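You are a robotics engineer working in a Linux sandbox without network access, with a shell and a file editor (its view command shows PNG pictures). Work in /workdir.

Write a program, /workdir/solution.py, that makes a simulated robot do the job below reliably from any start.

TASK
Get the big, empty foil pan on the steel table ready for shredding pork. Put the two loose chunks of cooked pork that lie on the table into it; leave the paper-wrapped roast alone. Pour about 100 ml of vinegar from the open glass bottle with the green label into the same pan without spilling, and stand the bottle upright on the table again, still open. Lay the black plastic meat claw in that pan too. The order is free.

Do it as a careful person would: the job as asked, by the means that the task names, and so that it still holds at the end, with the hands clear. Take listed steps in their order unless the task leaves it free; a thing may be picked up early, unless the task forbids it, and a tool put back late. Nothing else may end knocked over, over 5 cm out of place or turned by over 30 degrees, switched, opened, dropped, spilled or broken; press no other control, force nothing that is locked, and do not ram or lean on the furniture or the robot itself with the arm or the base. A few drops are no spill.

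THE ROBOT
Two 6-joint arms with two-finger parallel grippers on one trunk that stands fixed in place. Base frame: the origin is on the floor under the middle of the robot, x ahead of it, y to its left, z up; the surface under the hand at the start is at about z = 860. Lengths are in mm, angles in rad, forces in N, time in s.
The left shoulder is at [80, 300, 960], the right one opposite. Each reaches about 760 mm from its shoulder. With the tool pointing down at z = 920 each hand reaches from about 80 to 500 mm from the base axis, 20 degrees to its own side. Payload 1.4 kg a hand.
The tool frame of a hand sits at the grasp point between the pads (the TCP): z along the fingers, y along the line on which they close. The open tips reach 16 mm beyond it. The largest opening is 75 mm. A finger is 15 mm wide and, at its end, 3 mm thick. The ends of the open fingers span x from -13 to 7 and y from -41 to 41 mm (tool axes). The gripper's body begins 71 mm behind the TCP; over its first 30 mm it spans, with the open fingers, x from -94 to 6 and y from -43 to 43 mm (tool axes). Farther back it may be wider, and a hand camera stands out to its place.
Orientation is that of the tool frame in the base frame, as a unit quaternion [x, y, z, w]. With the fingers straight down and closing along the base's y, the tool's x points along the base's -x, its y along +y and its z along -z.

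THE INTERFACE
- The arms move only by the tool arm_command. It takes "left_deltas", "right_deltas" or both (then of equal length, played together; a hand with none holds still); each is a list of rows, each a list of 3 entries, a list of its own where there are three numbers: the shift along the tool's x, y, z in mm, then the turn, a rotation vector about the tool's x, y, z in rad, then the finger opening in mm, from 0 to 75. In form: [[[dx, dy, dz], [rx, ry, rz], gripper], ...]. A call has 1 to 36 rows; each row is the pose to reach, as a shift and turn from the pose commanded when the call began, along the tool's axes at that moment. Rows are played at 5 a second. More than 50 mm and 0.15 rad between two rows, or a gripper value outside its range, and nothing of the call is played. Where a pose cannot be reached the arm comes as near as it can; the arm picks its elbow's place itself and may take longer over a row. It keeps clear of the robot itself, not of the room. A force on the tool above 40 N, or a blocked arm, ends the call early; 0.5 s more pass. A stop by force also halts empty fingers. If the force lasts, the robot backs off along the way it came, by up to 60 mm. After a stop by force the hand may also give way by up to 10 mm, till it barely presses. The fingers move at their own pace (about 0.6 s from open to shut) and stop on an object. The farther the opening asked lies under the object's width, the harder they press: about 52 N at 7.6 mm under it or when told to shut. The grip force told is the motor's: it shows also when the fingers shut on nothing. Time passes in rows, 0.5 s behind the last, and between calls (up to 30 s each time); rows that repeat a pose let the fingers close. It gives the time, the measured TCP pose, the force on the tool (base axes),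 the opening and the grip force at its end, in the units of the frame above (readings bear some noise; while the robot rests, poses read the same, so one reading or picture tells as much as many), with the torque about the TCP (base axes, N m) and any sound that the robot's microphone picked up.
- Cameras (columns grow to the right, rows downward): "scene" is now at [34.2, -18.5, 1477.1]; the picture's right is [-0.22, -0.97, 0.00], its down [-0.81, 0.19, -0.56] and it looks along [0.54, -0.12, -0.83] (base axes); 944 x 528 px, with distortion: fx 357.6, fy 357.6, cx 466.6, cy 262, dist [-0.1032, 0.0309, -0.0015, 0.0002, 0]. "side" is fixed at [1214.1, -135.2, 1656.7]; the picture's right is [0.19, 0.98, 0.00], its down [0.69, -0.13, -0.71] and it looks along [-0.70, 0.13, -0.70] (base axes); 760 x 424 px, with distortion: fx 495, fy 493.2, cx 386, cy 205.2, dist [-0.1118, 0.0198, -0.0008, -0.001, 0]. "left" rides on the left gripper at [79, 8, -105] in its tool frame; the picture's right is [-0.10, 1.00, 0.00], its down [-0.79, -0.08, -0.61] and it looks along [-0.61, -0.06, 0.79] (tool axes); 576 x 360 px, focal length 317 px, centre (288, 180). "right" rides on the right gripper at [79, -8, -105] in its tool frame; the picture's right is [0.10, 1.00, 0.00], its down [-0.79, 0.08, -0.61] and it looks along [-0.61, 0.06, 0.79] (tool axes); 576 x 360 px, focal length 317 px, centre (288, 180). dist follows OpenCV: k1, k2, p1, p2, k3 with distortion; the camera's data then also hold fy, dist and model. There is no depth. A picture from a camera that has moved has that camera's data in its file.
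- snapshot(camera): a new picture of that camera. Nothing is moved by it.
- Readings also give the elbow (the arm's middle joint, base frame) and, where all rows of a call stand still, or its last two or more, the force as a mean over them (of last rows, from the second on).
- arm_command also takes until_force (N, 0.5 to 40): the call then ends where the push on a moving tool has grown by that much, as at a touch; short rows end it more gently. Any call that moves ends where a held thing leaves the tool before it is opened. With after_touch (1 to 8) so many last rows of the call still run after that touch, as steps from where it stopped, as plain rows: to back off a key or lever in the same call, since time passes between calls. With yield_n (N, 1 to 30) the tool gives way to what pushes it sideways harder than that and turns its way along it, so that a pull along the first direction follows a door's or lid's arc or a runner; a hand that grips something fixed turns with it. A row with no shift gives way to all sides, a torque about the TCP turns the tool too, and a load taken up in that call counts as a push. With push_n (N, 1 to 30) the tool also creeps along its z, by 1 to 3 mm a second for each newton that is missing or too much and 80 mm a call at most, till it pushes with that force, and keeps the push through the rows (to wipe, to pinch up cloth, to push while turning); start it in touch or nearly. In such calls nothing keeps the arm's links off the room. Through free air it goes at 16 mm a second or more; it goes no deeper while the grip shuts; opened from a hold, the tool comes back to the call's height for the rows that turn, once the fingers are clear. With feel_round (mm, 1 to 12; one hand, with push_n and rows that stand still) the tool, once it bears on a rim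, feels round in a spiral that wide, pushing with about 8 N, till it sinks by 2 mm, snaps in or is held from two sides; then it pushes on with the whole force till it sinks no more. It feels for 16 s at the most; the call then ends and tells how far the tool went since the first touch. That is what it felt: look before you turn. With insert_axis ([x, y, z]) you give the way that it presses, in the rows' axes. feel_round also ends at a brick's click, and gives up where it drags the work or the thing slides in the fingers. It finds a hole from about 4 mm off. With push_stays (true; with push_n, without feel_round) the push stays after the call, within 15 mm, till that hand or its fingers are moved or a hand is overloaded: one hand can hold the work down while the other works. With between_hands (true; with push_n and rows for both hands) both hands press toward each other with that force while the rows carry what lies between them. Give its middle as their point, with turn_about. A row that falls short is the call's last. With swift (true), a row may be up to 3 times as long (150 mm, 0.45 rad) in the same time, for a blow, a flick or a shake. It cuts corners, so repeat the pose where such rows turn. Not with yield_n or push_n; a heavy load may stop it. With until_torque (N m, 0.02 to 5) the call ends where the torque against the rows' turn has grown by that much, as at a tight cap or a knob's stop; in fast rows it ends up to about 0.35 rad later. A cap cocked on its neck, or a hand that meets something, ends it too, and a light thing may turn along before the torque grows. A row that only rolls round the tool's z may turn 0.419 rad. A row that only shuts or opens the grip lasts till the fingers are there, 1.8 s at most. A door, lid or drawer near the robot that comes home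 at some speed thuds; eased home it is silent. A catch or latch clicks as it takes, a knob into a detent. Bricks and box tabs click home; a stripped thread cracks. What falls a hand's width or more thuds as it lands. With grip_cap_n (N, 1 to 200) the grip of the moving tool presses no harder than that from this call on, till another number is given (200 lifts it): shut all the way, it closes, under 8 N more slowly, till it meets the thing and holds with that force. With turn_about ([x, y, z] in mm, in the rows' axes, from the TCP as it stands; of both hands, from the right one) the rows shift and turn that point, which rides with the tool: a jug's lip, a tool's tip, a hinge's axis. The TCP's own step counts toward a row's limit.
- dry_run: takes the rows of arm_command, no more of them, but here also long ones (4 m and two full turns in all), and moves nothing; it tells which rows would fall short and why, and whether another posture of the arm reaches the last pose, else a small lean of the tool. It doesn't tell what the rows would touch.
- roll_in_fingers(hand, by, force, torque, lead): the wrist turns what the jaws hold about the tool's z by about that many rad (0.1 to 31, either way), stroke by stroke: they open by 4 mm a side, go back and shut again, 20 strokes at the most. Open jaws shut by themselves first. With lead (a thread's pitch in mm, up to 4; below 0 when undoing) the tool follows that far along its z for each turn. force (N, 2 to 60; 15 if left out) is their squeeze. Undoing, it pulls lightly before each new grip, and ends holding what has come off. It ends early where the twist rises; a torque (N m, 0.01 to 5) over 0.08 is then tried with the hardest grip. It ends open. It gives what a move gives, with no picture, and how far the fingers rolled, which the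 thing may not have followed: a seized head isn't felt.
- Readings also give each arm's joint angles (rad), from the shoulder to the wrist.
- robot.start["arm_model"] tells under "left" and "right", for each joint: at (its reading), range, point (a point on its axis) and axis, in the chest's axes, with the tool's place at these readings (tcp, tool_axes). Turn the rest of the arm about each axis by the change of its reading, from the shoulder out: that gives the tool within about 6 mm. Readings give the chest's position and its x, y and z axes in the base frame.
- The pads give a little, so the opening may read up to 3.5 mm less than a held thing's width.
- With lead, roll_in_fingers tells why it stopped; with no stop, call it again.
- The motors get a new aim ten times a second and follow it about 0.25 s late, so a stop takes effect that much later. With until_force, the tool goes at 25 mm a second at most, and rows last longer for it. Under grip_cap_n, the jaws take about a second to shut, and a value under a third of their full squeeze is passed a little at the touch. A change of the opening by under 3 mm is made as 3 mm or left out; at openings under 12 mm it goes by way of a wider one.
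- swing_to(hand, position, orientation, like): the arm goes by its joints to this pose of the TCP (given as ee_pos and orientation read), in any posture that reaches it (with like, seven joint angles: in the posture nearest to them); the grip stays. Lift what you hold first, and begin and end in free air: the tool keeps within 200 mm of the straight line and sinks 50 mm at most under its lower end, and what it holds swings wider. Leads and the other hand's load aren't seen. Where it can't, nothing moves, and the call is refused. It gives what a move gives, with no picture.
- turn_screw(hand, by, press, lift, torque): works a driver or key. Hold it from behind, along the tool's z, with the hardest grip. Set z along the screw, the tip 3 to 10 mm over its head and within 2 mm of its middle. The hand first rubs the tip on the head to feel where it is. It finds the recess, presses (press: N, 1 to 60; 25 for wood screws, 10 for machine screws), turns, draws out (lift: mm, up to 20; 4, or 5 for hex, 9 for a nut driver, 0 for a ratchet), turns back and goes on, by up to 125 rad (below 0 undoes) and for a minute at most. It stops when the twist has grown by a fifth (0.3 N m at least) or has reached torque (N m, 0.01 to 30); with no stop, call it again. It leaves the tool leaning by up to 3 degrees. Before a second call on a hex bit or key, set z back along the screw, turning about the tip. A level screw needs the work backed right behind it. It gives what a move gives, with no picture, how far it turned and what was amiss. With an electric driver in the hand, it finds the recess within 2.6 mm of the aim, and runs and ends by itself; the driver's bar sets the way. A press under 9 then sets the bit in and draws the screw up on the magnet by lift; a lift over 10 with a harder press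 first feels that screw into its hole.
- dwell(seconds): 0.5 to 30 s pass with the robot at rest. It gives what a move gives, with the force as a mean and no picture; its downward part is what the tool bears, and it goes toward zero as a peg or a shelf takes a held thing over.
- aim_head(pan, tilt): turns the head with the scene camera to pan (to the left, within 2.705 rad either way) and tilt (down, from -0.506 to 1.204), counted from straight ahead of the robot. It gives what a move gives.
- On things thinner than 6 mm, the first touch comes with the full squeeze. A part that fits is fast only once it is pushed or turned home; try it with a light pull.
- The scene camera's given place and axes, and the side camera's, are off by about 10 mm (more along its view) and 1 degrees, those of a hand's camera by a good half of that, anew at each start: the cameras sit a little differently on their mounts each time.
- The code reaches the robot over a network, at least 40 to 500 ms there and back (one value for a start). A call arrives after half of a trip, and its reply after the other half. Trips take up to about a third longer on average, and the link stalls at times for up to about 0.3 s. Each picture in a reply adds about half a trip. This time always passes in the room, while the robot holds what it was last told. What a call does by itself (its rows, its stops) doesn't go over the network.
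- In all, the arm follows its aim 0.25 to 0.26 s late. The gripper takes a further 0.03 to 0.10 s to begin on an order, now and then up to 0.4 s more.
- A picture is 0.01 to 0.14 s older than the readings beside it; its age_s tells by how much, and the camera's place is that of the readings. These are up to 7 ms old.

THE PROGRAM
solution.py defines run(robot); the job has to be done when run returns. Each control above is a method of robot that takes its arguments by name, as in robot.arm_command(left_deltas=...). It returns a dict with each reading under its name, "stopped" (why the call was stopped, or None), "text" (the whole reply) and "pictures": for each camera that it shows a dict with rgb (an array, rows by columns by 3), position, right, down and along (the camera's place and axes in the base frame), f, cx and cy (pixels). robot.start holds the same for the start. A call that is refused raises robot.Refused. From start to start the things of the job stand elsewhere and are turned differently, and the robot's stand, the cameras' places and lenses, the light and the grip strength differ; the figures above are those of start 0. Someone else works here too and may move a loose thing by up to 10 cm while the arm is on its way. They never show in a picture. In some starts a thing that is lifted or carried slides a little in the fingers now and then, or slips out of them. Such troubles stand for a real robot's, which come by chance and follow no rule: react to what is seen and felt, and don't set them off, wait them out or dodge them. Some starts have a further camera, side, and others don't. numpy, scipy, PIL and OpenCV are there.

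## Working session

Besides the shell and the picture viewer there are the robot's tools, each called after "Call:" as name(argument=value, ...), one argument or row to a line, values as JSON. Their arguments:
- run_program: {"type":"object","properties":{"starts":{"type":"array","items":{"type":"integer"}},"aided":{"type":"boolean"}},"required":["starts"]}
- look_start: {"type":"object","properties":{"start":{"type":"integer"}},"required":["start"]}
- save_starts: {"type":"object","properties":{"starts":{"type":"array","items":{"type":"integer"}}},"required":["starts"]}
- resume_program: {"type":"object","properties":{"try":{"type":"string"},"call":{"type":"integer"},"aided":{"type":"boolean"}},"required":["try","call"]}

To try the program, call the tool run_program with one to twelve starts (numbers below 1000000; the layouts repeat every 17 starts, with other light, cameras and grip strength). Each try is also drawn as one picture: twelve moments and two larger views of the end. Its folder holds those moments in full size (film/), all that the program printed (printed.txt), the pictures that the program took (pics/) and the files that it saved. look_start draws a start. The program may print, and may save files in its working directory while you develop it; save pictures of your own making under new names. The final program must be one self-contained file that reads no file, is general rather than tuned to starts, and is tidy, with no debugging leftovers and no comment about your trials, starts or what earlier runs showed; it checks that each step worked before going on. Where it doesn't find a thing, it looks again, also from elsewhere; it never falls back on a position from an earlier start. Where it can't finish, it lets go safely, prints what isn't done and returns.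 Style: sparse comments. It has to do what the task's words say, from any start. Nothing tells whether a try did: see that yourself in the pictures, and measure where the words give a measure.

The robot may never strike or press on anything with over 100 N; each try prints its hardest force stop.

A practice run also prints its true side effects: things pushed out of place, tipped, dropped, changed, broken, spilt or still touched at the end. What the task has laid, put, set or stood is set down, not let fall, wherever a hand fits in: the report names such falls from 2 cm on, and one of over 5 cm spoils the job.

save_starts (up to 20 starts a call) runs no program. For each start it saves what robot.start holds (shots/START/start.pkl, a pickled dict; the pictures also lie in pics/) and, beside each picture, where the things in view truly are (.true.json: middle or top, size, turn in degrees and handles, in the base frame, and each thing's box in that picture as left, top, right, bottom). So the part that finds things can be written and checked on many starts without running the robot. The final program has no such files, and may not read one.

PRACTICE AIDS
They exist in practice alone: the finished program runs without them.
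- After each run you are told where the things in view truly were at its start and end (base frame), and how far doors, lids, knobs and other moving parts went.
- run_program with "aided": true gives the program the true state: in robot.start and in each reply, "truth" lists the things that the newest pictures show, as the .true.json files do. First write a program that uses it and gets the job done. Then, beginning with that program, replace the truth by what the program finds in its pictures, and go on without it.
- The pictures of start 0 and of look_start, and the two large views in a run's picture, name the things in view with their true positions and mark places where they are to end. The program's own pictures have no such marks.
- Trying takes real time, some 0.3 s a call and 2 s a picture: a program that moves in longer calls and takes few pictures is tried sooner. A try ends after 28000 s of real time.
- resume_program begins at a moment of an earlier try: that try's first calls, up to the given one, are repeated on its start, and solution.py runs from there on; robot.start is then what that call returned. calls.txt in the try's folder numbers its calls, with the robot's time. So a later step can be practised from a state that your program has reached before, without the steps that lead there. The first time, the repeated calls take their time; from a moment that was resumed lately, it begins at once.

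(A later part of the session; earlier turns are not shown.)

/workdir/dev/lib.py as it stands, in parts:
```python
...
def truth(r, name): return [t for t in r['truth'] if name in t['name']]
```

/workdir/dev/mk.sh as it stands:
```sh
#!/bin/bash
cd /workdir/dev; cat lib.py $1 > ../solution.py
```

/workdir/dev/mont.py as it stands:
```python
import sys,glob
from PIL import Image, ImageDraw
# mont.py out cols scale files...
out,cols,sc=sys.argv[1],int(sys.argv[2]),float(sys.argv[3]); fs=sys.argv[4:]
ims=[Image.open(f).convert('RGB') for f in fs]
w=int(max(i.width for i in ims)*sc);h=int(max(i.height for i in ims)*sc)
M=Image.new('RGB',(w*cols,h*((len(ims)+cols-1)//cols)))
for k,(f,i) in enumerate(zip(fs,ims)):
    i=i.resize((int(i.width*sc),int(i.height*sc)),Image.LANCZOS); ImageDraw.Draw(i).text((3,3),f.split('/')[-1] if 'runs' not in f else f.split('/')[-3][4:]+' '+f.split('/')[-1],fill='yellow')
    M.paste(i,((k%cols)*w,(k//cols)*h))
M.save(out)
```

Call:
run_program(
  starts=[0,2,3,5,7,8,9,10,12,14,16,29],
  aided=true,
)

```text
start 0: the program ran to its end; ended at 40 s after 29 calls; force stops 0; side effects: none; picture: runs/008_start0/film.png
truly, at the start (base frame, mm): piece of pork middle [436.0, -260.0, 885.0], turned 0.0 degrees; big foil pan middle [630.0, -10.0, 900.0], turned 0.0 degrees; piece of pork middle [432.0, -380.0, 887.0], turned 0.0 degrees; condiment bottle middle [550.0, 280.0, 976.0], turned 0.0 degrees; carving table top [800.0, 250.0, 860.0], turned 0.0 degrees; meat claw middle [632.0, -266.0, 871.0], turned 8.0 degrees; lid middle [420.0, 250.0, 869.0], turned 0.0 degrees; middle table drawer middle [511.0, 250.0, 719.0], slid to 0.0 (shut 0.0, open 380.0); right table drawer middle [511.0, -440.0, 719.0],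 slid to 0.0 (shut 0.0, open 380.0); kitchen scale tare button middle [614.0, -525.0, 879.0], slid to -0.0 (shut 0.0, open 2.0); kitchen scale middle [700.0, -470.0, 869.0], turned -90.0 degrees
truly, at the end (base frame, mm): piece of pork middle [436.0, -260.0, 885.0], turned 0.0 degrees; big foil pan middle [630.0, -10.0, 900.0], turned 0.0 degrees; piece of pork middle [432.0, -380.0, 887.0], turned 0.0 degrees; condiment bottle middle [550.0, 280.0, 976.0], turned 0.0 degrees; carving table top [800.0, 250.0, 860.0], turned 0.0 degrees; meat claw middle [632.0, -266.0, 871.0], turned 8.0 degrees; kitchen scale middle [700.0, -470.0, 869.0], turned -90.0 degrees; kitchen scale tare button middle [614.0, -525.0, 879.0], slid to -0.0 (shut 0.0, open 2.0); right table drawer middle [511.0, -440.0, 719.0], slid to 0.0 (shut 0.0, open 380.0); lid middle [420.0, 250.0, 869.0], turned 0.0 degrees; burger bun middle [931.0, -469.0, 893.0]; tongs middle [1016.0, -255.0, 875.0], turned 0.0 degrees; dinner plate middle [980.0, -470.0, 872.0], turned -90.0 degrees
truly, parts that move: middle table drawer slides from 0 (shut) to 380 (open) mm: 0 at the start, 0 to 0 on the way, 0 at the end; right table drawer slides from 0 (shut) to 380 (open) mm: 0 at the start, 0 to 0 on the way, 0 at the end; kitchen scale tare button slides from 0 (shut) to 2 (open) mm: -0 at the start, -0 to -0 on the way, -0 at the end

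start 2: the program ran to its end; ended at 36 s after 29 calls; force stops 0; side effects: none; picture: runs/008_start2/film.png
truly, at the start (base frame, mm): piece of pork middle [436.0, -260.0, 885.0], turned 0.0 degrees; big foil pan middle [630.0, -10.0, 900.0], turned 0.0 degrees; piece of pork middle [432.0, -380.0, 887.0], turned 0.0 degrees; condiment bottle middle [550.0, 280.0, 976.0], turned 0.0 degrees; carving table top [800.0, 250.0, 860.0], turned 0.0 degrees; meat claw middle [632.0, -266.0, 871.0], turned 8.0 degrees; lid middle [420.0, 250.0, 869.0], turned 0.0 degrees; middle table drawer middle [511.0, 250.0, 719.0], slid to 0.0 (shut 0.0, open 380.0); right table drawer middle [511.0, -440.0, 719.0], slid to 0.0 (shut 0.0, open 380.0); kitchen scale middle [700.0, -470.0, 869.0], turned -90.0 degrees
truly, at the end (base frame, mm): piece of pork middle [527.0, -260.0, 885.0], turned 3.0 degrees; big foil pan middle [630.0, -10.0, 900.0], turned 0.0 degrees; piece of pork middle [432.0, -380.0, 887.0], turned 0.0 degrees; condiment bottle middle [550.0, 280.0, 976.0], turned 0.0 degrees; carving table top [800.0, 250.0, 860.0], turned 0.0 degrees; meat claw middle [632.0, -266.0, 871.0], turned 8.0 degrees; kitchen scale middle [700.0, -470.0, 869.0], turned -90.0 degrees; right table drawer middle [511.0, -440.0, 719.0], slid to 0.0 (shut 0.0, open 380.0); lid middle [420.0, 250.0, 869.0], turned 0.0 degrees; burger bun middle [931.0, -469.0, 893.0]; tongs middle [1016.0, -255.0, 875.0], turned 0.0 degrees; dinner plate middle [980.0, -470.0, 872.0], turned -90.0 degrees
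truly, parts that move: middle table drawer slides from 0 (shut) to 380 (open) mm: 0 at the start, 0 to 0 on the way, 0 at the end; right table drawer slides from 0 (shut) to 380 (open) mm: 0 at the start, 0 to 0 on the way, 0 at the end; kitchen scale tare button slides from 0 (shut) to 2 (open) mm: -0 at the start, -0 to -0 on the way, -0 at the end

start 3: the program ran to its end; ended at 35 s after 29 calls; force stops 0; side effects: none; picture: runs/008_start3/film.png
truly, at the start (base frame, mm): piece of pork middle [436.0, -260.0, 885.0], turned 0.0 degrees; big foil pan middle [630.0, -10.0, 900.0], turned 0.0 degrees; piece of pork middle [432.0, -380.0, 887.0], turned 0.0 degrees; condiment bottle middle [550.0, 280.0, 976.0], turned 0.0 degrees; carving table top [800.0, 250.0, 860.0], turned 0.0 degrees; meat claw middle [632.0, -266.0, 871.0], turned 8.0 degrees; lid middle [420.0, 250.0, 869.0], turned 0.0 degrees; middle table drawer middle [511.0, 250.0, 719.0], slid to 0.0 (shut 0.0, open 380.0); right table drawer middle [511.0, -440.0, 719.0], slid to 0.0 (shut 0.0, open 380.0); kitchen scale tare button middle [614.0, -525.0, 879.0], slid to -0.0 (shut 0.0, open 2.0); kitchen scale middle [700.0, -470.0, 869.0], turned -90.0 degrees
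truly, at the end (base frame, mm): piece of pork middle [377.0, -213.0, 885.0], turned 1.0 degrees; big foil pan middle [630.0, -10.0, 900.0], turned 0.0 degrees; piece of pork middle [432.0, -380.0, 887.0], turned 0.0 degrees; condiment bottle middle [550.0, 280.0, 976.0], turned 0.0 degrees; carving table top [800.0, 250.0, 860.0], turned 0.0 degrees; meat claw middle [632.0, -266.0, 871.0], turned 8.0 degrees; kitchen scale middle [700.0, -470.0, 869.0], turned -90.0 degrees; kitchen scale tare button middle [614.0, -525.0, 879.0], slid to -0.0 (shut 0.0, open 2.0); right table drawer middle [511.0, -440.0, 719.0], slid to 0.0 (shut 0.0, open 380.0); lid middle [420.0, 250.0, 869.0], turned 0.0 degrees; burger bun middle [931.0, -469.0, 893.0]; tongs middle [1016.0, -255.0, 875.0], turned 0.0 degrees
truly, parts that move: middle table drawer slides from 0 (shut) to 380 (open) mm: 0 at the start, 0 to 0 on the way, 0 at the end; right table drawer slides from 0 (shut) to 380 (open) mm: 0 at the start, 0 to 0 on the way, 0 at the end; kitchen scale tare button slides from 0 (shut) to 2 (open) mm: -0 at the start, -0 to -0 on the way, -0 at the end

start 5: the program ran to its end; ended at 35 s after 29 calls; force stops 0; side effects: none; picture: runs/008_start5/film.png
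truly, at the start (base frame, mm): piece of pork middle [436.0, -160.0, 885.0], turned 0.0 degrees; big foil pan middle [630.0, 90.0, 900.0], turned 0.0 degrees; piece of pork middle [432.0, -280.0, 887.0], turned 0.0 degrees; condiment bottle middle [550.0, 380.0, 976.0], turned 0.0 degrees; carving table top [800.0, 350.0, 860.0], turned 0.0 degrees; meat claw middle [632.0, -166.0, 871.0], turned 8.0 degrees; lid middle [420.0, 350.0, 869.0], turned 0.0 degrees; middle table drawer middle [511.0, 350.0, 719.0], slid to 0.0 (shut 0.0, open 380.0); right table drawer middle [511.0, -340.0, 719.0], slid to 0.0 (shut 0.0, open 380.0); kitchen scale middle [700.0, -370.0, 869.0], turned -90.0 degrees
truly, at the end (base frame, mm): piece of pork middle [385.0, -121.0, 885.0], turned -3.0 degrees; big foil pan middle [630.0, 90.0, 900.0], turned 0.0 degrees; piece of pork middle [432.0, -280.0, 887.0], turned 0.0 degrees; condiment bottle middle [550.0, 380.0, 976.0], turned 0.0 degrees; carving table top [800.0, 350.0, 860.0], turned 0.0 degrees; meat claw middle [632.0, -166.0, 871.0], turned 8.0 degrees; kitchen scale middle [700.0, -370.0, 869.0], turned -90.0 degrees; kitchen scale tare button middle [614.0, -425.0, 879.0], slid to -0.0 (shut 0.0, open 2.0); right table drawer middle [511.0, -340.0, 719.0], slid to 0.0 (shut 0.0, open 380.0); lid middle [420.0, 350.0, 869.0], turned 0.0 degrees; burger bun middle [931.0, -369.0, 893.0]; tongs middle [1016.0, -155.0, 875.0], turned 0.0 degrees; dinner plate middle [980.0, -370.0, 872.0], turned -90.0 degrees
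truly, parts that move: middle table drawer slides from 0 (shut) to 380 (open) mm: 0 at the start, 0 to 0 on the way, 0 at the end; right table drawer slides from 0 (shut) to 380 (open) mm: 0 at the start, 0 to 0 on the way, 0 at the end; kitchen scale tare button slides from 0 (shut) to 2 (open) mm: -0 at the start, -0 to -0 on the way, -0 at the end

start 7: the program ran to its end; ended at 35 s after 29 calls; force stops 0; side effects: none; picture: runs/008_start7/film.png
truly, at the start (base frame, mm): piece of pork middle [436.0, -260.0, 885.0], turned 0.0 degrees; big foil pan middle [630.0, -10.0, 900.0], turned 0.0 degrees; piece of pork middle [432.0, -380.0, 887.0], turned 0.0 degrees; condiment bottle middle [550.0, 280.0, 976.0], turned 0.0 degrees; carving table top [800.0, 250.0, 860.0], turned 0.0 degrees; meat claw middle [632.0, -266.0, 871.0], turned 8.0 degrees; lid middle [420.0, 250.0, 869.0], turned 0.0 degrees; middle table drawer middle [511.0, 250.0, 719.0], slid to 0.0 (shut 0.0, open 380.0); right table drawer middle [511.0, -440.0, 719.0], slid to 0.0 (shut 0.0, open 380.0); kitchen scale tare button middle [614.0, -525.0, 879.0], slid to -0.0 (shut 0.0, open 2.0); kitchen scale middle [700.0, -470.0, 869.0], turned -90.0 degrees
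truly, at the end (base frame, mm): piece of pork middle [436.0, -260.0, 885.0], turned 0.0 degrees; big foil pan middle [630.0, -10.0, 900.0], turned 0.0 degrees; piece of pork middle [432.0, -380.0, 887.0], turned 0.0 degrees; condiment bottle middle [550.0, 280.0, 976.0], turned 0.0 degrees; carving table top [800.0, 250.0, 860.0], turned 0.0 degrees; meat claw middle [632.0, -266.0, 871.0], turned 8.0 degrees; kitchen scale middle [700.0, -470.0, 869.0], turned -90.0 degrees; kitchen scale tare button middle [614.0, -525.0, 879.0], slid to -0.0 (shut 0.0, open 2.0); right table drawer middle [511.0, -440.0, 719.0], slid to 0.0 (shut 0.0, open 380.0); lid middle [420.0, 250.0, 869.0], turned 0.0 degrees; burger bun middle [931.0, -469.0, 893.0]; tongs middle [1016.0, -255.0, 875.0], turned 0.0 degrees; dinner plate middle [980.0, -470.0, 872.0], turned -90.0 degrees
truly, parts that move: middle table drawer slides from 0 (shut) to 380 (open) mm: 0 at the start, 0 to 0 on the way, 0 at the end; right table drawer slides from 0 (shut) to 380 (open) mm: 0 at the start, 0 to 0 on the way, 0 at the end; kitchen scale tare button slides from 0 (shut) to 2 (open) mm: -0 at the start, -0 to -0 on the way, -0 at the end

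start 8: the program ran to its end; ended at 40 s after 29 calls; force stops 0; side effects: none; picture: runs/008_start8/film.png
truly, at the start (base frame, mm): piece of pork middle [436.0, -260.0, 885.0], turned 0.0 degrees; big foil pan middle [630.0, -10.0, 900.0], turned 0.0 degrees; piece of pork middle [432.0, -380.0, 887.0], turned 0.0 degrees; condiment bottle middle [550.0, 280.0, 976.0], turned 0.0 degrees; carving table top [800.0, 250.0, 860.0], turned 0.0 degrees; meat claw middle [632.0, -266.0, 871.0], turned 8.0 degrees; lid middle [420.0, 250.0, 869.0], turned 0.0 degrees; middle table drawer middle [511.0, 250.0, 719.0], slid to 0.0 (shut 0.0, open 380.0); right table drawer middle [511.0, -440.0, 719.0], slid to 0.0 (shut 0.0, open 380.0); kitchen scale tare button middle [614.0, -525.0, 879.0], slid to -0.0 (shut 0.0, open 2.0); kitchen scale middle [700.0, -470.0, 869.0], turned -90.0 degrees
truly, at the end (base frame, mm): piece of pork middle [436.0, -260.0, 885.0], turned 0.0 degrees; big foil pan middle [630.0, -10.0, 900.0], turned 0.0 degrees; piece of pork middle [432.0, -380.0, 887.0], turned 0.0 degrees; condiment bottle middle [550.0, 280.0, 976.0], turned 0.0 degrees; carving table top [800.0, 250.0, 860.0], turned 0.0 degrees; meat claw middle [632.0, -266.0, 871.0], turned 8.0 degrees; kitchen scale middle [700.0, -470.0, 869.0], turned -90.0 degrees; kitchen scale tare button middle [614.0, -525.0, 879.0], slid to -0.0 (shut 0.0, open 2.0); right table drawer middle [511.0, -440.0, 719.0], slid to 0.0 (shut 0.0, open 380.0); lid middle [420.0, 250.0, 869.0], turned 0.0 degrees; burger bun middle [931.0, -469.0, 893.0]; tongs middle [1016.0, -255.0, 875.0], turned 0.0 degrees; dinner plate middle [980.0, -470.0, 872.0],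 turned -90.0 degrees
truly, parts that move: middle table drawer slides from 0 (shut) to 380 (open) mm: 0 at the start, 0 to 0 on the way, 0 at the end; right table drawer slides from 0 (shut) to 380 (open) mm: 0 at the start, 0 to 0 on the way, 0 at the end; kitchen scale tare button slides from 0 (shut) to 2 (open) mm: -0 at the start, -0 to -0 on the way, -0 at the end

start 9: the program ran to its end; ended at 36 s after 29 calls; force stops 0; side effects: none; picture: runs/008_start9/film.png
truly, at the start (base frame, mm): piece of pork middle [436.0, -160.0, 885.0], turned 0.0 degrees; big foil pan middle [630.0, 90.0, 900.0], turned 0.0 degrees; piece of pork middle [432.0, -280.0, 887.0], turned 0.0 degrees; condiment bottle middle [550.0, 380.0, 976.0], turned 0.0 degrees; carving table top [800.0, 350.0, 860.0], turned 0.0 degrees; meat claw middle [632.0, -166.0, 871.0], turned 8.0 degrees; lid middle [420.0, 350.0, 869.0], turned 0.0 degrees; middle table drawer middle [511.0, 350.0, 719.0], slid to 0.0 (shut 0.0, open 380.0); right table drawer middle [511.0, -340.0, 719.0], slid to 0.0 (shut 0.0, open 380.0); kitchen scale tare button middle [614.0, -425.0, 879.0], slid to -0.0 (shut 0.0, open 2.0); kitchen scale middle [700.0, -370.0, 869.0], turned -90.0 degrees
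truly, at the end (base frame, mm): piece of pork middle [436.0, -160.0, 885.0], turned 0.0 degrees; big foil pan middle [630.0, 90.0, 900.0], turned 0.0 degrees; piece of pork middle [432.0, -280.0, 887.0], turned 0.0 degrees; condiment bottle middle [550.0, 380.0, 976.0], turned 0.0 degrees; carving table top [800.0, 350.0, 860.0], turned 0.0 degrees; meat claw middle [632.0, -166.0, 871.0], turned 8.0 degrees; kitchen scale middle [700.0, -370.0, 869.0], turned -90.0 degrees; kitchen scale tare button middle [614.0, -425.0, 879.0], slid to -0.0 (shut 0.0, open 2.0); right table drawer middle [511.0, -340.0, 719.0], slid to 0.0 (shut 0.0, open 380.0); lid middle [420.0, 350.0, 869.0], turned 0.0 degrees; burger bun middle [931.0, -369.0, 893.0]; tongs middle [1016.0, -155.0, 875.0], turned 0.0 degrees; dinner plate middle [980.0, -370.0, 872.0], turned -90.0 degrees
truly, parts that move: middle table drawer slides from 0 (shut) to 380 (open) mm: 0 at the start, 0 to 0 on the way, 0 at the end; right table drawer slides from 0 (shut) to 380 (open) mm: 0 at the start, 0 to 0 on the way, 0 at the end; kitchen scale tare button slides from 0 (shut) to 2 (open) mm: -0 at the start, -0 to -0 on the way, -0 at the end

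start 10: the program ran to its end; ended at 35 s after 29 calls; force stops 0; side effects: none; picture: runs/008_start10/film.png
truly, at the start (base frame, mm): piece of pork middle [436.0, -260.0, 885.0], turned 0.0 degrees; big foil pan middle [630.0, -10.0, 900.0], turned 0.0 degrees; piece of pork middle [432.0, -380.0, 887.0], turned 0.0 degrees; condiment bottle middle [550.0, 280.0, 976.0], turned 0.0 degrees; carving table top [800.0, 250.0, 860.0], turned 0.0 degrees; meat claw middle [632.0, -266.0, 871.0], turned 8.0 degrees; lid middle [420.0, 250.0, 869.0], turned 0.0 degrees; middle table drawer middle [511.0, 250.0, 719.0], slid to 0.0 (shut 0.0, open 380.0); right table drawer middle [511.0, -440.0, 719.0], slid to 0.0 (shut 0.0, open 380.0); kitchen scale tare button middle [614.0, -525.0, 879.0], slid to -0.0 (shut 0.0, open 2.0); kitchen scale middle [700.0, -470.0, 869.0], turned -90.0 degrees
truly, at the end (base frame, mm): piece of pork middle [508.0, -321.0, 885.0], turned 0.0 degrees; big foil pan middle [630.0, -10.0, 900.0], turned 0.0 degrees; piece of pork middle [432.0, -380.0, 887.0], turned 0.0 degrees; condiment bottle middle [550.0, 280.0, 976.0], turned 0.0 degrees; carving table top [800.0, 250.0, 860.0], turned 0.0 degrees; meat claw middle [632.0, -266.0, 871.0], turned 8.0 degrees; kitchen scale middle [700.0, -470.0, 869.0], turned -90.0 degrees; kitchen scale tare button middle [614.0, -525.0, 879.0], slid to -0.0 (shut 0.0, open 2.0); right table drawer middle [511.0, -440.0, 719.0], slid to 0.0 (shut 0.0, open 380.0); lid middle [420.0, 250.0, 869.0], turned 0.0 degrees; burger bun middle [931.0, -469.0, 893.0]; tongs middle [1016.0, -255.0, 875.0], turned 0.0 degrees; dinner plate middle [980.0, -470.0, 872.0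], turned -90.0 degrees
truly, parts that move: middle table drawer slides from 0 (shut) to 380 (open) mm: 0 at the start, 0 to 0 on the way, 0 at the end; right table drawer slides from 0 (shut) to 380 (open) mm: 0 at the start, 0 to 0 on the way, 0 at the end; kitchen scale tare button slides from 0 (shut) to 2 (open) mm: -0 at the start, -0 to -0 on the way, -0 at the end

start 12: the program ran to its end; ended at 36 s after 29 calls; force stops 0; side effects: none; picture: runs/008_start12/film.png
truly, at the start (base frame, mm): piece of pork middle [436.0, -360.0, 885.0], turned 0.0 degrees; big foil pan middle [630.0, -110.0, 900.0], turned 0.0 degrees; piece of pork middle [432.0, -480.0, 887.0], turned 0.0 degrees; condiment bottle middle [550.0, 180.0, 976.0], turned 0.0 degrees; carving table top [800.0, 150.0, 860.0], turned 0.0 degrees; meat claw middle [632.0, -366.0, 871.0], turned 8.0 degrees; lid middle [420.0, 150.0, 869.0], turned 0.0 degrees; middle table drawer middle [511.0, 150.0, 719.0], slid to 0.0 (shut 0.0, open 380.0); right table drawer middle [511.0, -540.0, 719.0], slid to 0.0 (shut 0.0, open 380.0)
truly, at the end (base frame, mm): piece of pork middle [414.0, -412.0, 885.0], turned 2.0 degrees; big foil pan middle [630.0, -110.0, 900.0], turned 0.0 degrees; piece of pork middle [432.0, -480.0, 887.0], turned 0.0 degrees; condiment bottle middle [550.0, 180.0, 976.0], turned 0.0 degrees; carving table top [800.0, 150.0, 860.0], turned 0.0 degrees; meat claw middle [632.0, -366.0, 871.0], turned 8.0 degrees; kitchen scale middle [700.0, -570.0, 869.0], turned -90.0 degrees; kitchen scale tare button middle [614.0, -625.0, 879.0], slid to -0.0 (shut 0.0, open 2.0); right table drawer middle [511.0, -540.0, 719.0], slid to 0.0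 (shut 0.0, open 380.0); burger bun middle [931.0, -569.0, 893.0]; lid middle [420.0, 150.0, 869.0], turned 0.0 degrees; tongs middle [1016.0, -355.0, 875.0], turned 0.0 degrees; dinner plate middle [980.0, -570.0, 872.0], turned -90.0 degrees
truly, parts that move: middle table drawer slides from 0 (shut) to 380 (open) mm: 0 at the start, 0 to 0 on the way, 0 at the end; right table drawer slides from 0 (shut) to 380 (open) mm: 0 at the start, 0 to 0 on the way, 0 at the end; kitchen scale tare button slides from 0 (shut) to 2 (open) mm: -0 at the start, -0 to -0 on the way, -0 at the end

start 14: the program ran to its end; ended at 34 s after 29 calls; force stops 0; side effects: none; picture: runs/008_start14/film.png
truly, at the start (base frame, mm): piece of pork middle [436.0, -260.0, 885.0], turned 0.0 degrees; big foil pan middle [630.0, -10.0, 900.0], turned 0.0 degrees; piece of pork middle [432.0, -380.0, 887.0], turned 0.0 degrees; condiment bottle middle [550.0, 280.0, 976.0], turned 0.0 degrees; carving table top [800.0, 250.0, 860.0], turned 0.0 degrees; meat claw middle [632.0, -266.0, 871.0], turned 8.0 degrees; lid middle [420.0, 250.0, 869.0], turned 0.0 degrees; middle table drawer middle [511.0, 250.0, 719.0], slid to 0.0 (shut 0.0, open 380.0); right table drawer middle [511.0, -440.0, 719.0], slid to 0.0 (shut 0.0, open 380.0); kitchen scale tare button middle [614.0, -525.0, 879.0], slid to -0.0 (shut 0.0, open 2.0); kitchen scale middle [700.0, -470.0, 869.0], turned -90.0 degrees
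truly, at the end (base frame, mm): piece of pork middle [436.0, -260.0, 885.0], turned 0.0 degrees; big foil pan middle [630.0, -10.0, 900.0], turned 0.0 degrees; piece of pork middle [432.0, -380.0, 887.0], turned 0.0 degrees; condiment bottle middle [550.0, 280.0, 976.0], turned 0.0 degrees; carving table top [800.0, 250.0, 860.0], turned 0.0 degrees; meat claw middle [632.0, -266.0, 871.0], turned 8.0 degrees; kitchen scale middle [700.0, -470.0, 869.0], turned -90.0 degrees; kitchen scale tare button middle [614.0, -525.0, 879.0], slid to -0.0 (shut 0.0, open 2.0); right table drawer middle [511.0, -440.0, 719.0], slid to 0.0 (shut 0.0, open 380.0); lid middle [420.0, 250.0, 869.0], turned 0.0 degrees; burger bun middle [931.0, -469.0, 893.0]; tongs middle [1016.0, -255.0, 875.0], turned 0.0 degrees; dinner plate middle [980.0, -470.0, 872.0], turned -90.0 degrees
truly, parts that move: middle table drawer slides from 0 (shut) to 380 (open) mm: 0 at the start, 0 to 0 on the way, 0 at the end; right table drawer slides from 0 (shut) to 380 (open) mm: 0 at the start, 0 to 0 on the way, 0 at the end; kitchen scale tare button slides from 0 (shut) to 2 (open) mm: -0 at the start, -0 to -0 on the way, -0 at the end

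start 16: the program ran to its end; ended at 39 s after 29 calls; force stops 0; side effects: none; picture: runs/008_start16/film.png
truly, at the start (base frame, mm): piece of pork middle [436.0, -260.0, 885.0], turned 0.0 degrees; big foil pan middle [630.0, -10.0, 900.0], turned 0.0 degrees; piece of pork middle [432.0, -380.0, 887.0], turned 0.0 degrees; condiment bottle middle [550.0, 280.0, 976.0], turned 0.0 degrees; carving table top [800.0, 250.0, 860.0], turned 0.0 degrees; meat claw middle [632.0, -266.0, 871.0], turned 8.0 degrees; lid middle [420.0, 250.0, 869.0], turned 0.0 degrees; middle table drawer middle [511.0, 250.0, 719.0], slid to 0.0 (shut 0.0, open 380.0); right table drawer middle [511.0, -440.0, 719.0], slid to 0.0 (shut 0.0, open 380.0); kitchen scale middle [700.0, -470.0, 869.0], turned -90.0 degrees
truly, at the end (base frame, mm): piece of pork middle [436.0, -260.0, 885.0], turned 0.0 degrees; big foil pan middle [630.0, -10.0, 900.0], turned 0.0 degrees; piece of pork middle [432.0, -380.0, 887.0], turned 0.0 degrees; condiment bottle middle [550.0, 280.0, 976.0], turned 0.0 degrees; carving table top [800.0, 250.0, 860.0], turned 0.0 degrees; meat claw middle [632.0, -266.0, 871.0], turned 8.0 degrees; kitchen scale middle [700.0, -470.0, 869.0], turned -90.0 degrees; right table drawer middle [511.0, -440.0, 719.0], slid to 0.0 (shut 0.0, open 380.0); lid middle [420.0, 250.0, 869.0], turned 0.0 degrees; burger bun middle [931.0, -469.0, 893.0]; tongs middle [1016.0, -255.0, 875.0], turned 0.0 degrees; dinner plate middle [980.0, -470.0, 872.0], turned -90.0 degrees
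truly, parts that move: middle table drawer slides from 0 (shut) to 380 (open) mm: 0 at the start, 0 to 0 on the way, 0 at the end; right table drawer slides from 0 (shut) to 380 (open) mm: 0 at the start, 0 to 0 on the way, 0 at the end; kitchen scale tare button slides from 0 (shut) to 2 (open) mm: -0 at the start, -0 to -0 on the way, -0 at the end

start 29: the program ran to its end; ended at 43 s after 29 calls; force stops 0; side effects: none; picture: runs/008_start29/film.png
truly, at the start (base frame, mm): piece of pork middle [436.0, -360.0, 885.0], turned 0.0 degrees; big foil pan middle [630.0, -110.0, 900.0], turned 0.0 degrees; piece of pork middle [432.0, -480.0, 887.0], turned 0.0 degrees; condiment bottle middle [550.0, 180.0, 976.0], turned 0.0 degrees; carving table top [800.0, 150.0, 860.0], turned 0.0 degrees; meat claw middle [632.0, -366.0, 871.0], turned 8.0 degrees; lid middle [420.0, 150.0, 869.0], turned 0.0 degrees; middle table drawer middle [511.0, 150.0, 719.0], slid to 0.0 (shut 0.0, open 380.0); right table drawer middle [511.0, -540.0, 719.0], slid to 0.0 (shut 0.0, open 380.0)
truly, at the end (base frame, mm): piece of pork middle [436.0, -360.0, 885.0], turned 0.0 degrees; big foil pan middle [630.0, -110.0, 900.0], turned 0.0 degrees; piece of pork middle [432.0, -480.0, 887.0], turned 0.0 degrees; condiment bottle middle [550.0, 180.0, 976.0], turned 0.0 degrees; carving table top [800.0, 150.0, 860.0], turned 0.0 degrees; meat claw middle [632.0, -366.0, 871.0], turned 8.0 degrees; kitchen scale middle [700.0, -570.0, 869.0], turned -90.0 degrees; right table drawer middle [511.0, -540.0, 719.0], slid to 0.0 (shut 0.0, open 380.0); burger bun middle [931.0, -569.0, 893.0]; lid middle [420.0, 150.0, 869.0], turned 0.0 degrees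; tongs middle [1016.0, -355.0, 875.0], turned 0.0 degrees; dinner plate middle [980.0, -570.0, 872.0], turned -90.0 degrees
truly, parts that move: middle table drawer slides from 0 (shut) to 380 (open) mm: 0 at the start, 0 to 0 on the way, 0 at the end; right table drawer slides from 0 (shut) to 380 (open) mm: 0 at the start, 0 to 0 on the way, 0 at the end; kitchen scale tare button slides from 0 (shut) to 2 (open) mm: -0 at the start, -0 to -0 on the way, -0 at the end
```

```bash
cd /workdir; cat > dev/dm.py <<'E'
import sys,glob,pickle,numpy as np
from PIL import Image, ImageDraw
out,cols,sc,tags,starts=sys.argv[1],int(sys.argv[2]),float(sys.argv[3]),sys.argv[4].split(','),sys.argv[5].split(',')
ims=[]
for s in starts:
    T=pickle.load(open(f'/workdir/runs/008_start{s}/data.pkl','rb'))
    for t in tags: ims.append((s+' '+t,Image.fromarray(T[t]['pic']['rgb'])))
w=int(ims[0][1].width*sc);h=int(ims[0][1].height*sc)
M=Image.new('RGB',(w*cols,h*((len(ims)+cols-1)//cols)))
for k,(f,i) in enumerate(ims):
    i=i.resize((w,h),Image.LANCZOS); ImageDraw.Draw(i).text((3,3),f,fill='yellow'); M.paste(i,((k%cols)*w,(k//cols)*h))
M.save(out)
E
ls runs/008_start0; python3 dev/dm.py /tmp/a.png 4 .8 p0a,p0b,p1a,p1b 0,2,5,12,14; python3 dev/dm.py /tmp/b.png 4 .8 ca,cb,b1,b3 0,3,9,12
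```

```text
calls.txt
data.pkl
film
film.png
pics
printed.txt
solution.py
```

View /tmp/a.png

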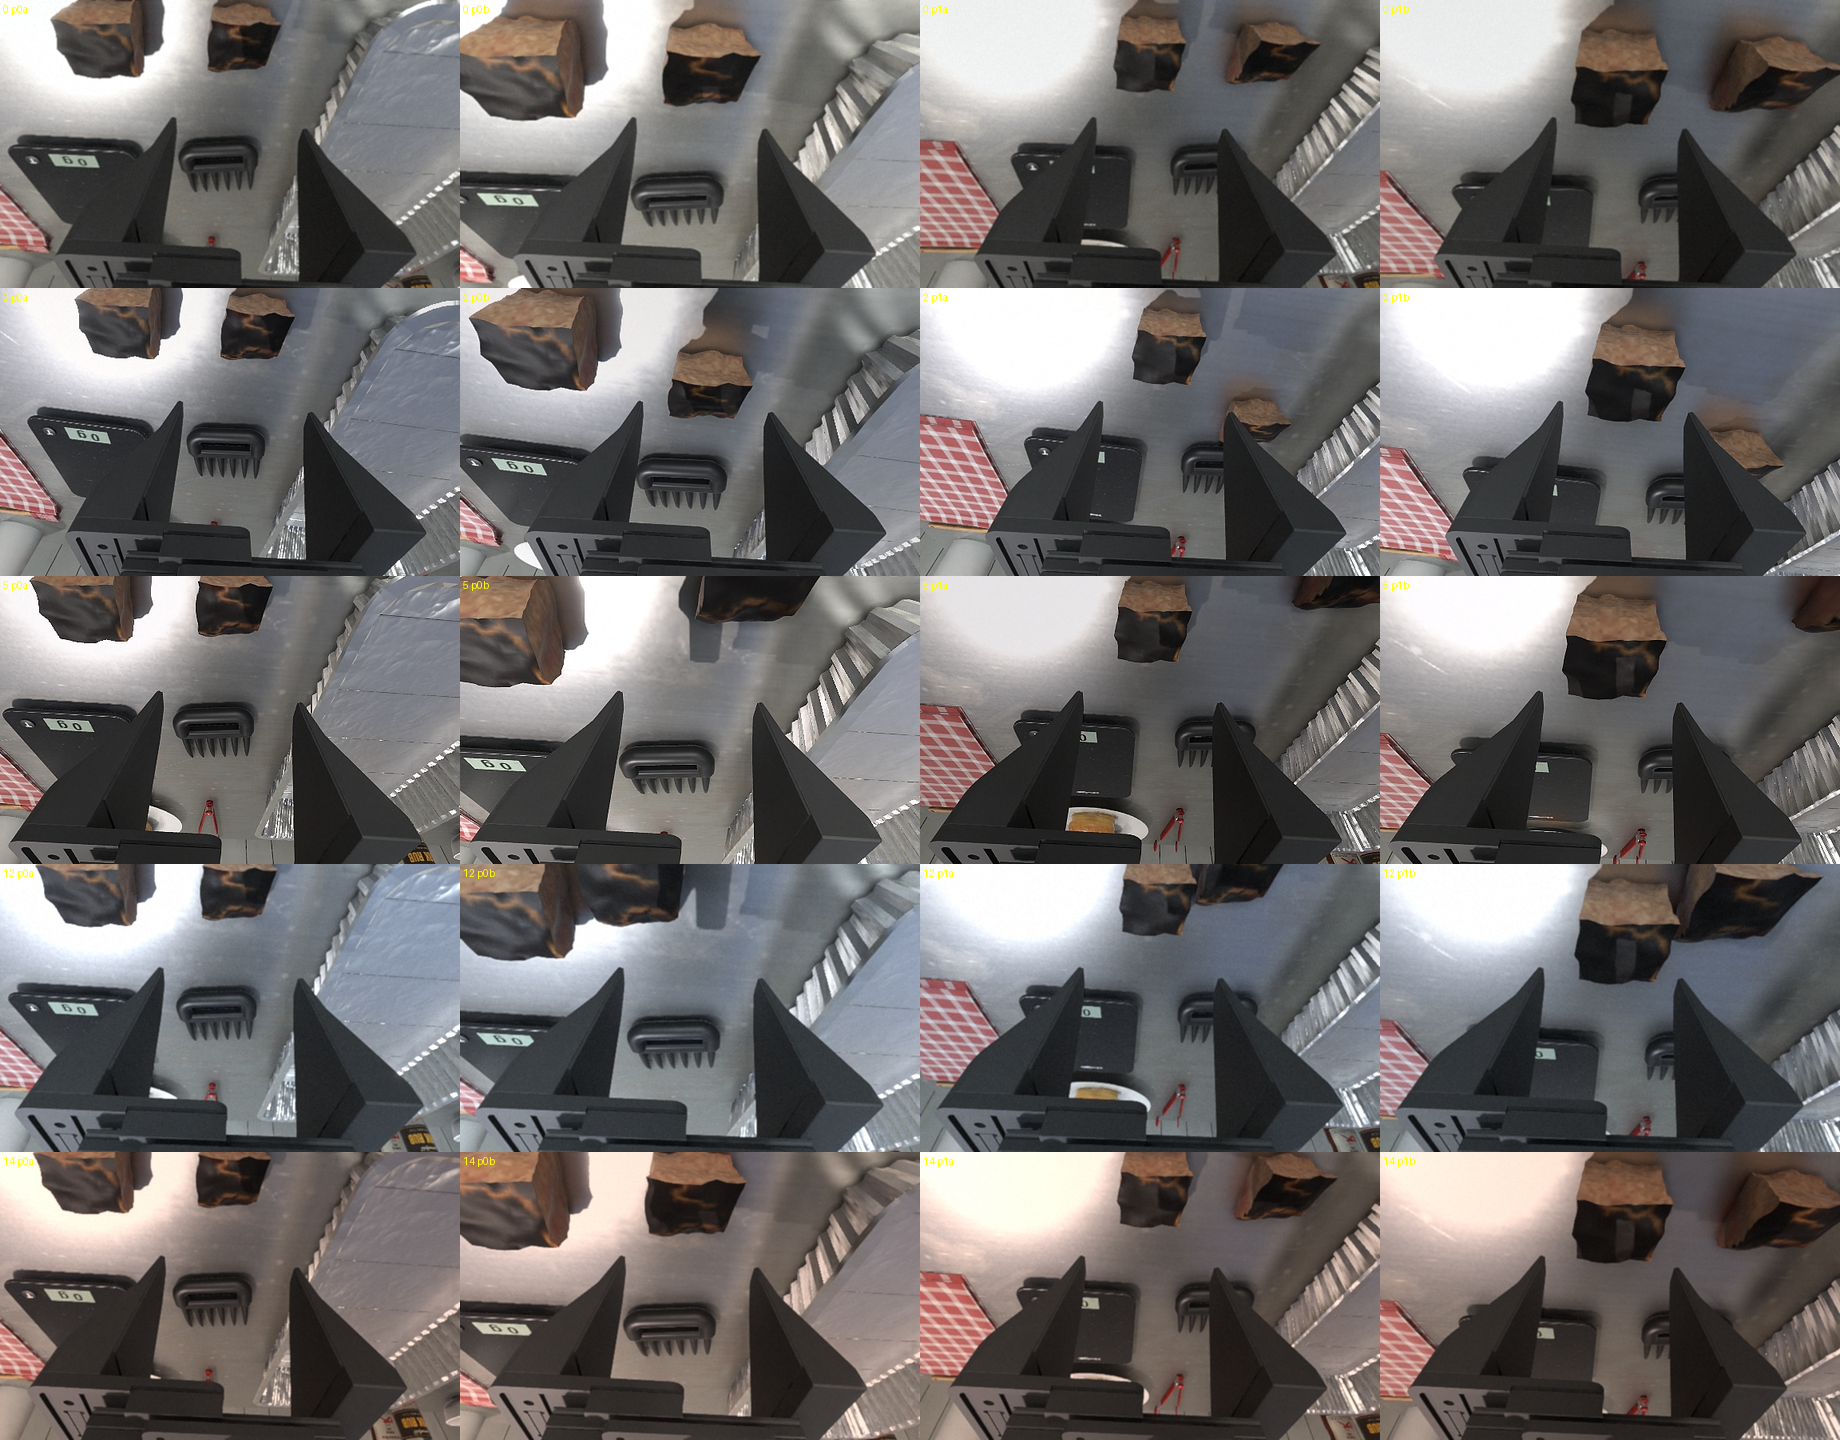

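View /tmp/b.png

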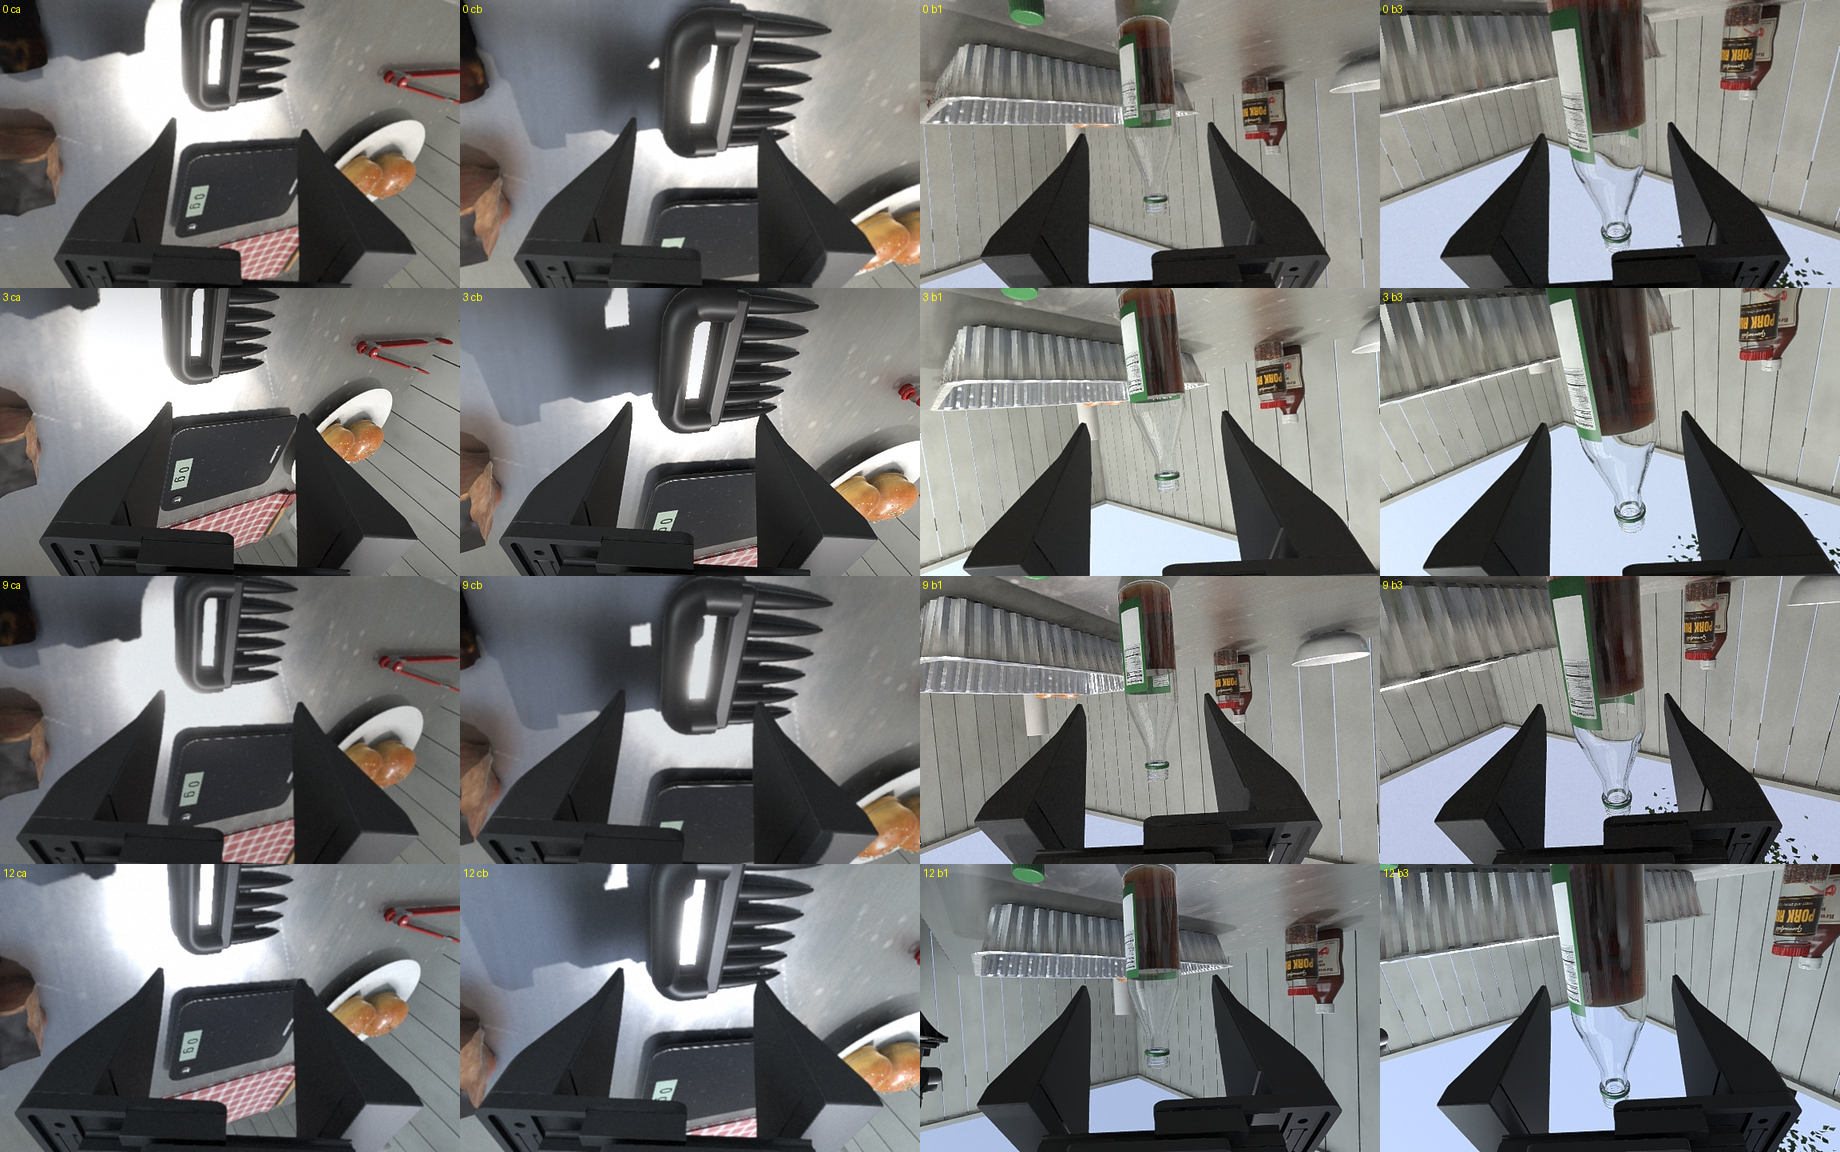

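```bash
cd /workdir/dev
cat > vis.py <<'E'
from lib import *
import glob
TABLE=860.
class View:
    def __init__(s, pic):
        s.rgb = np.asarray(pic['rgb']); s.pos = np.array(pic['position'], float)
        s.axes = np.array([pic['right'], pic['down'], pic['along']], float)
        s.K = np.array([[pic['f'], 0, pic['cx']], [0, pic.get('fy', pic['f']), pic['cy']], [0, 0, 1.]])
        s.dist = np.array(pic.get('dist', np.zeros(5)), float)
    def pixels(s, P):
        c = (np.asarray(P, float) - s.pos) @ s.axes.T
        z = np.maximum(c[..., 2], 1.); x, y = c[..., 0] / z, c[..., 1] / z
        r = np.minimum(x * x + y * y, 4); k1, k2, p1, p2, k3 = s.dist
        k = 1 + r * (k1 + r * (k2 + r * k3))
        x, y = x * k + 2 * p1 * x * y + p2 * (r + 2 * x * x), y * k + p1 * (r + 2 * y * y) + 2 * p2 * x * y
        return np.stack([x * s.K[0, 0] + s.K[0, 2], y * s.K[1, 1] + s.K[1, 2]], -1)
    def rays(s, uv):
        n = cv2.undistortPoints(np.array(uv, float).reshape(-1, 1, 2), s.K, s.dist)[:, 0]
        return np.c_[n, np.ones(len(n))] @ s.axes
    def plane(s, img, z, lo, hi, res):
        X, Y = np.meshgrid(np.arange(lo[0], hi[0], res), np.arange(lo[1], hi[1], res), indexing='ij')
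        uv = s.pixels(np.dstack([X, Y, X * 0 + z])).astype(np.float32)
        return cv2.remap(img, uv, None, cv2.INTER_LINEAR)
def data(pat='008_*'):
    for f in sorted(glob.glob(f'/workdir/runs/{pat}/data.pkl'),key=lambda f:int(f.split('start')[1].split('/')[0])):
        yield int(f.split('start')[1].split('/')[0]),pickle.load(open(f,'rb'))
def sheet(ims,cols,out='/tmp/a.png'):
    h=max(i.shape[0] for i in ims);w=max(i.shape[1] for i in ims)
    M=np.zeros((h*((len(ims)+cols-1)//cols),w*cols,3),np.uint8)
    for k,i in enumerate(ims):
        if i.ndim==2: i=np.dstack([i]*3)
        M[(k//cols)*h:(k//cols)*h+i.shape[0],(k%cols)*w:(k%cols)*w+i.shape[1]]=i
    cv2.imwrite(out,M[...,::-1])
E
cat > t1.py <<'E'
from vis import *
ims=[]
for s,T in data():
    if s not in (0,9,14): continue
    v=View(T['scene']['pic']); oy=truth(T['scene'],'pan')[0]['centre'][1]+10
    a=v.plane(v.rgb,940,(280,-620+oy),(980,500+oy),2)[::-1,::-1]
    ims.append(a)
    v=View(T['cb']['pic']); c=np.array(truth(T['cb'],'claw')[0]['centre'])
    b=v.plane(v.rgb,871,c-87.5,c+87.5,.5)[::-1,::-1]
    v=View(T['p0b']['pic']); c=np.array([436,-260+oy])
    d=v.plane(v.rgb,905,c-87.5,c+87.5,.5)[::-1,::-1]
    v=View(T['p1b']['pic']); c=np.array([432,-380+oy])
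    e=v.plane(v.rgb,910,c-87.5,c+87.5,.5)[::-1,::-1]
    ims[-1]=np.hstack([a,b,d,e])
sheet(ims,1)
E
python3 t1.py
```

```text
(no output)
```

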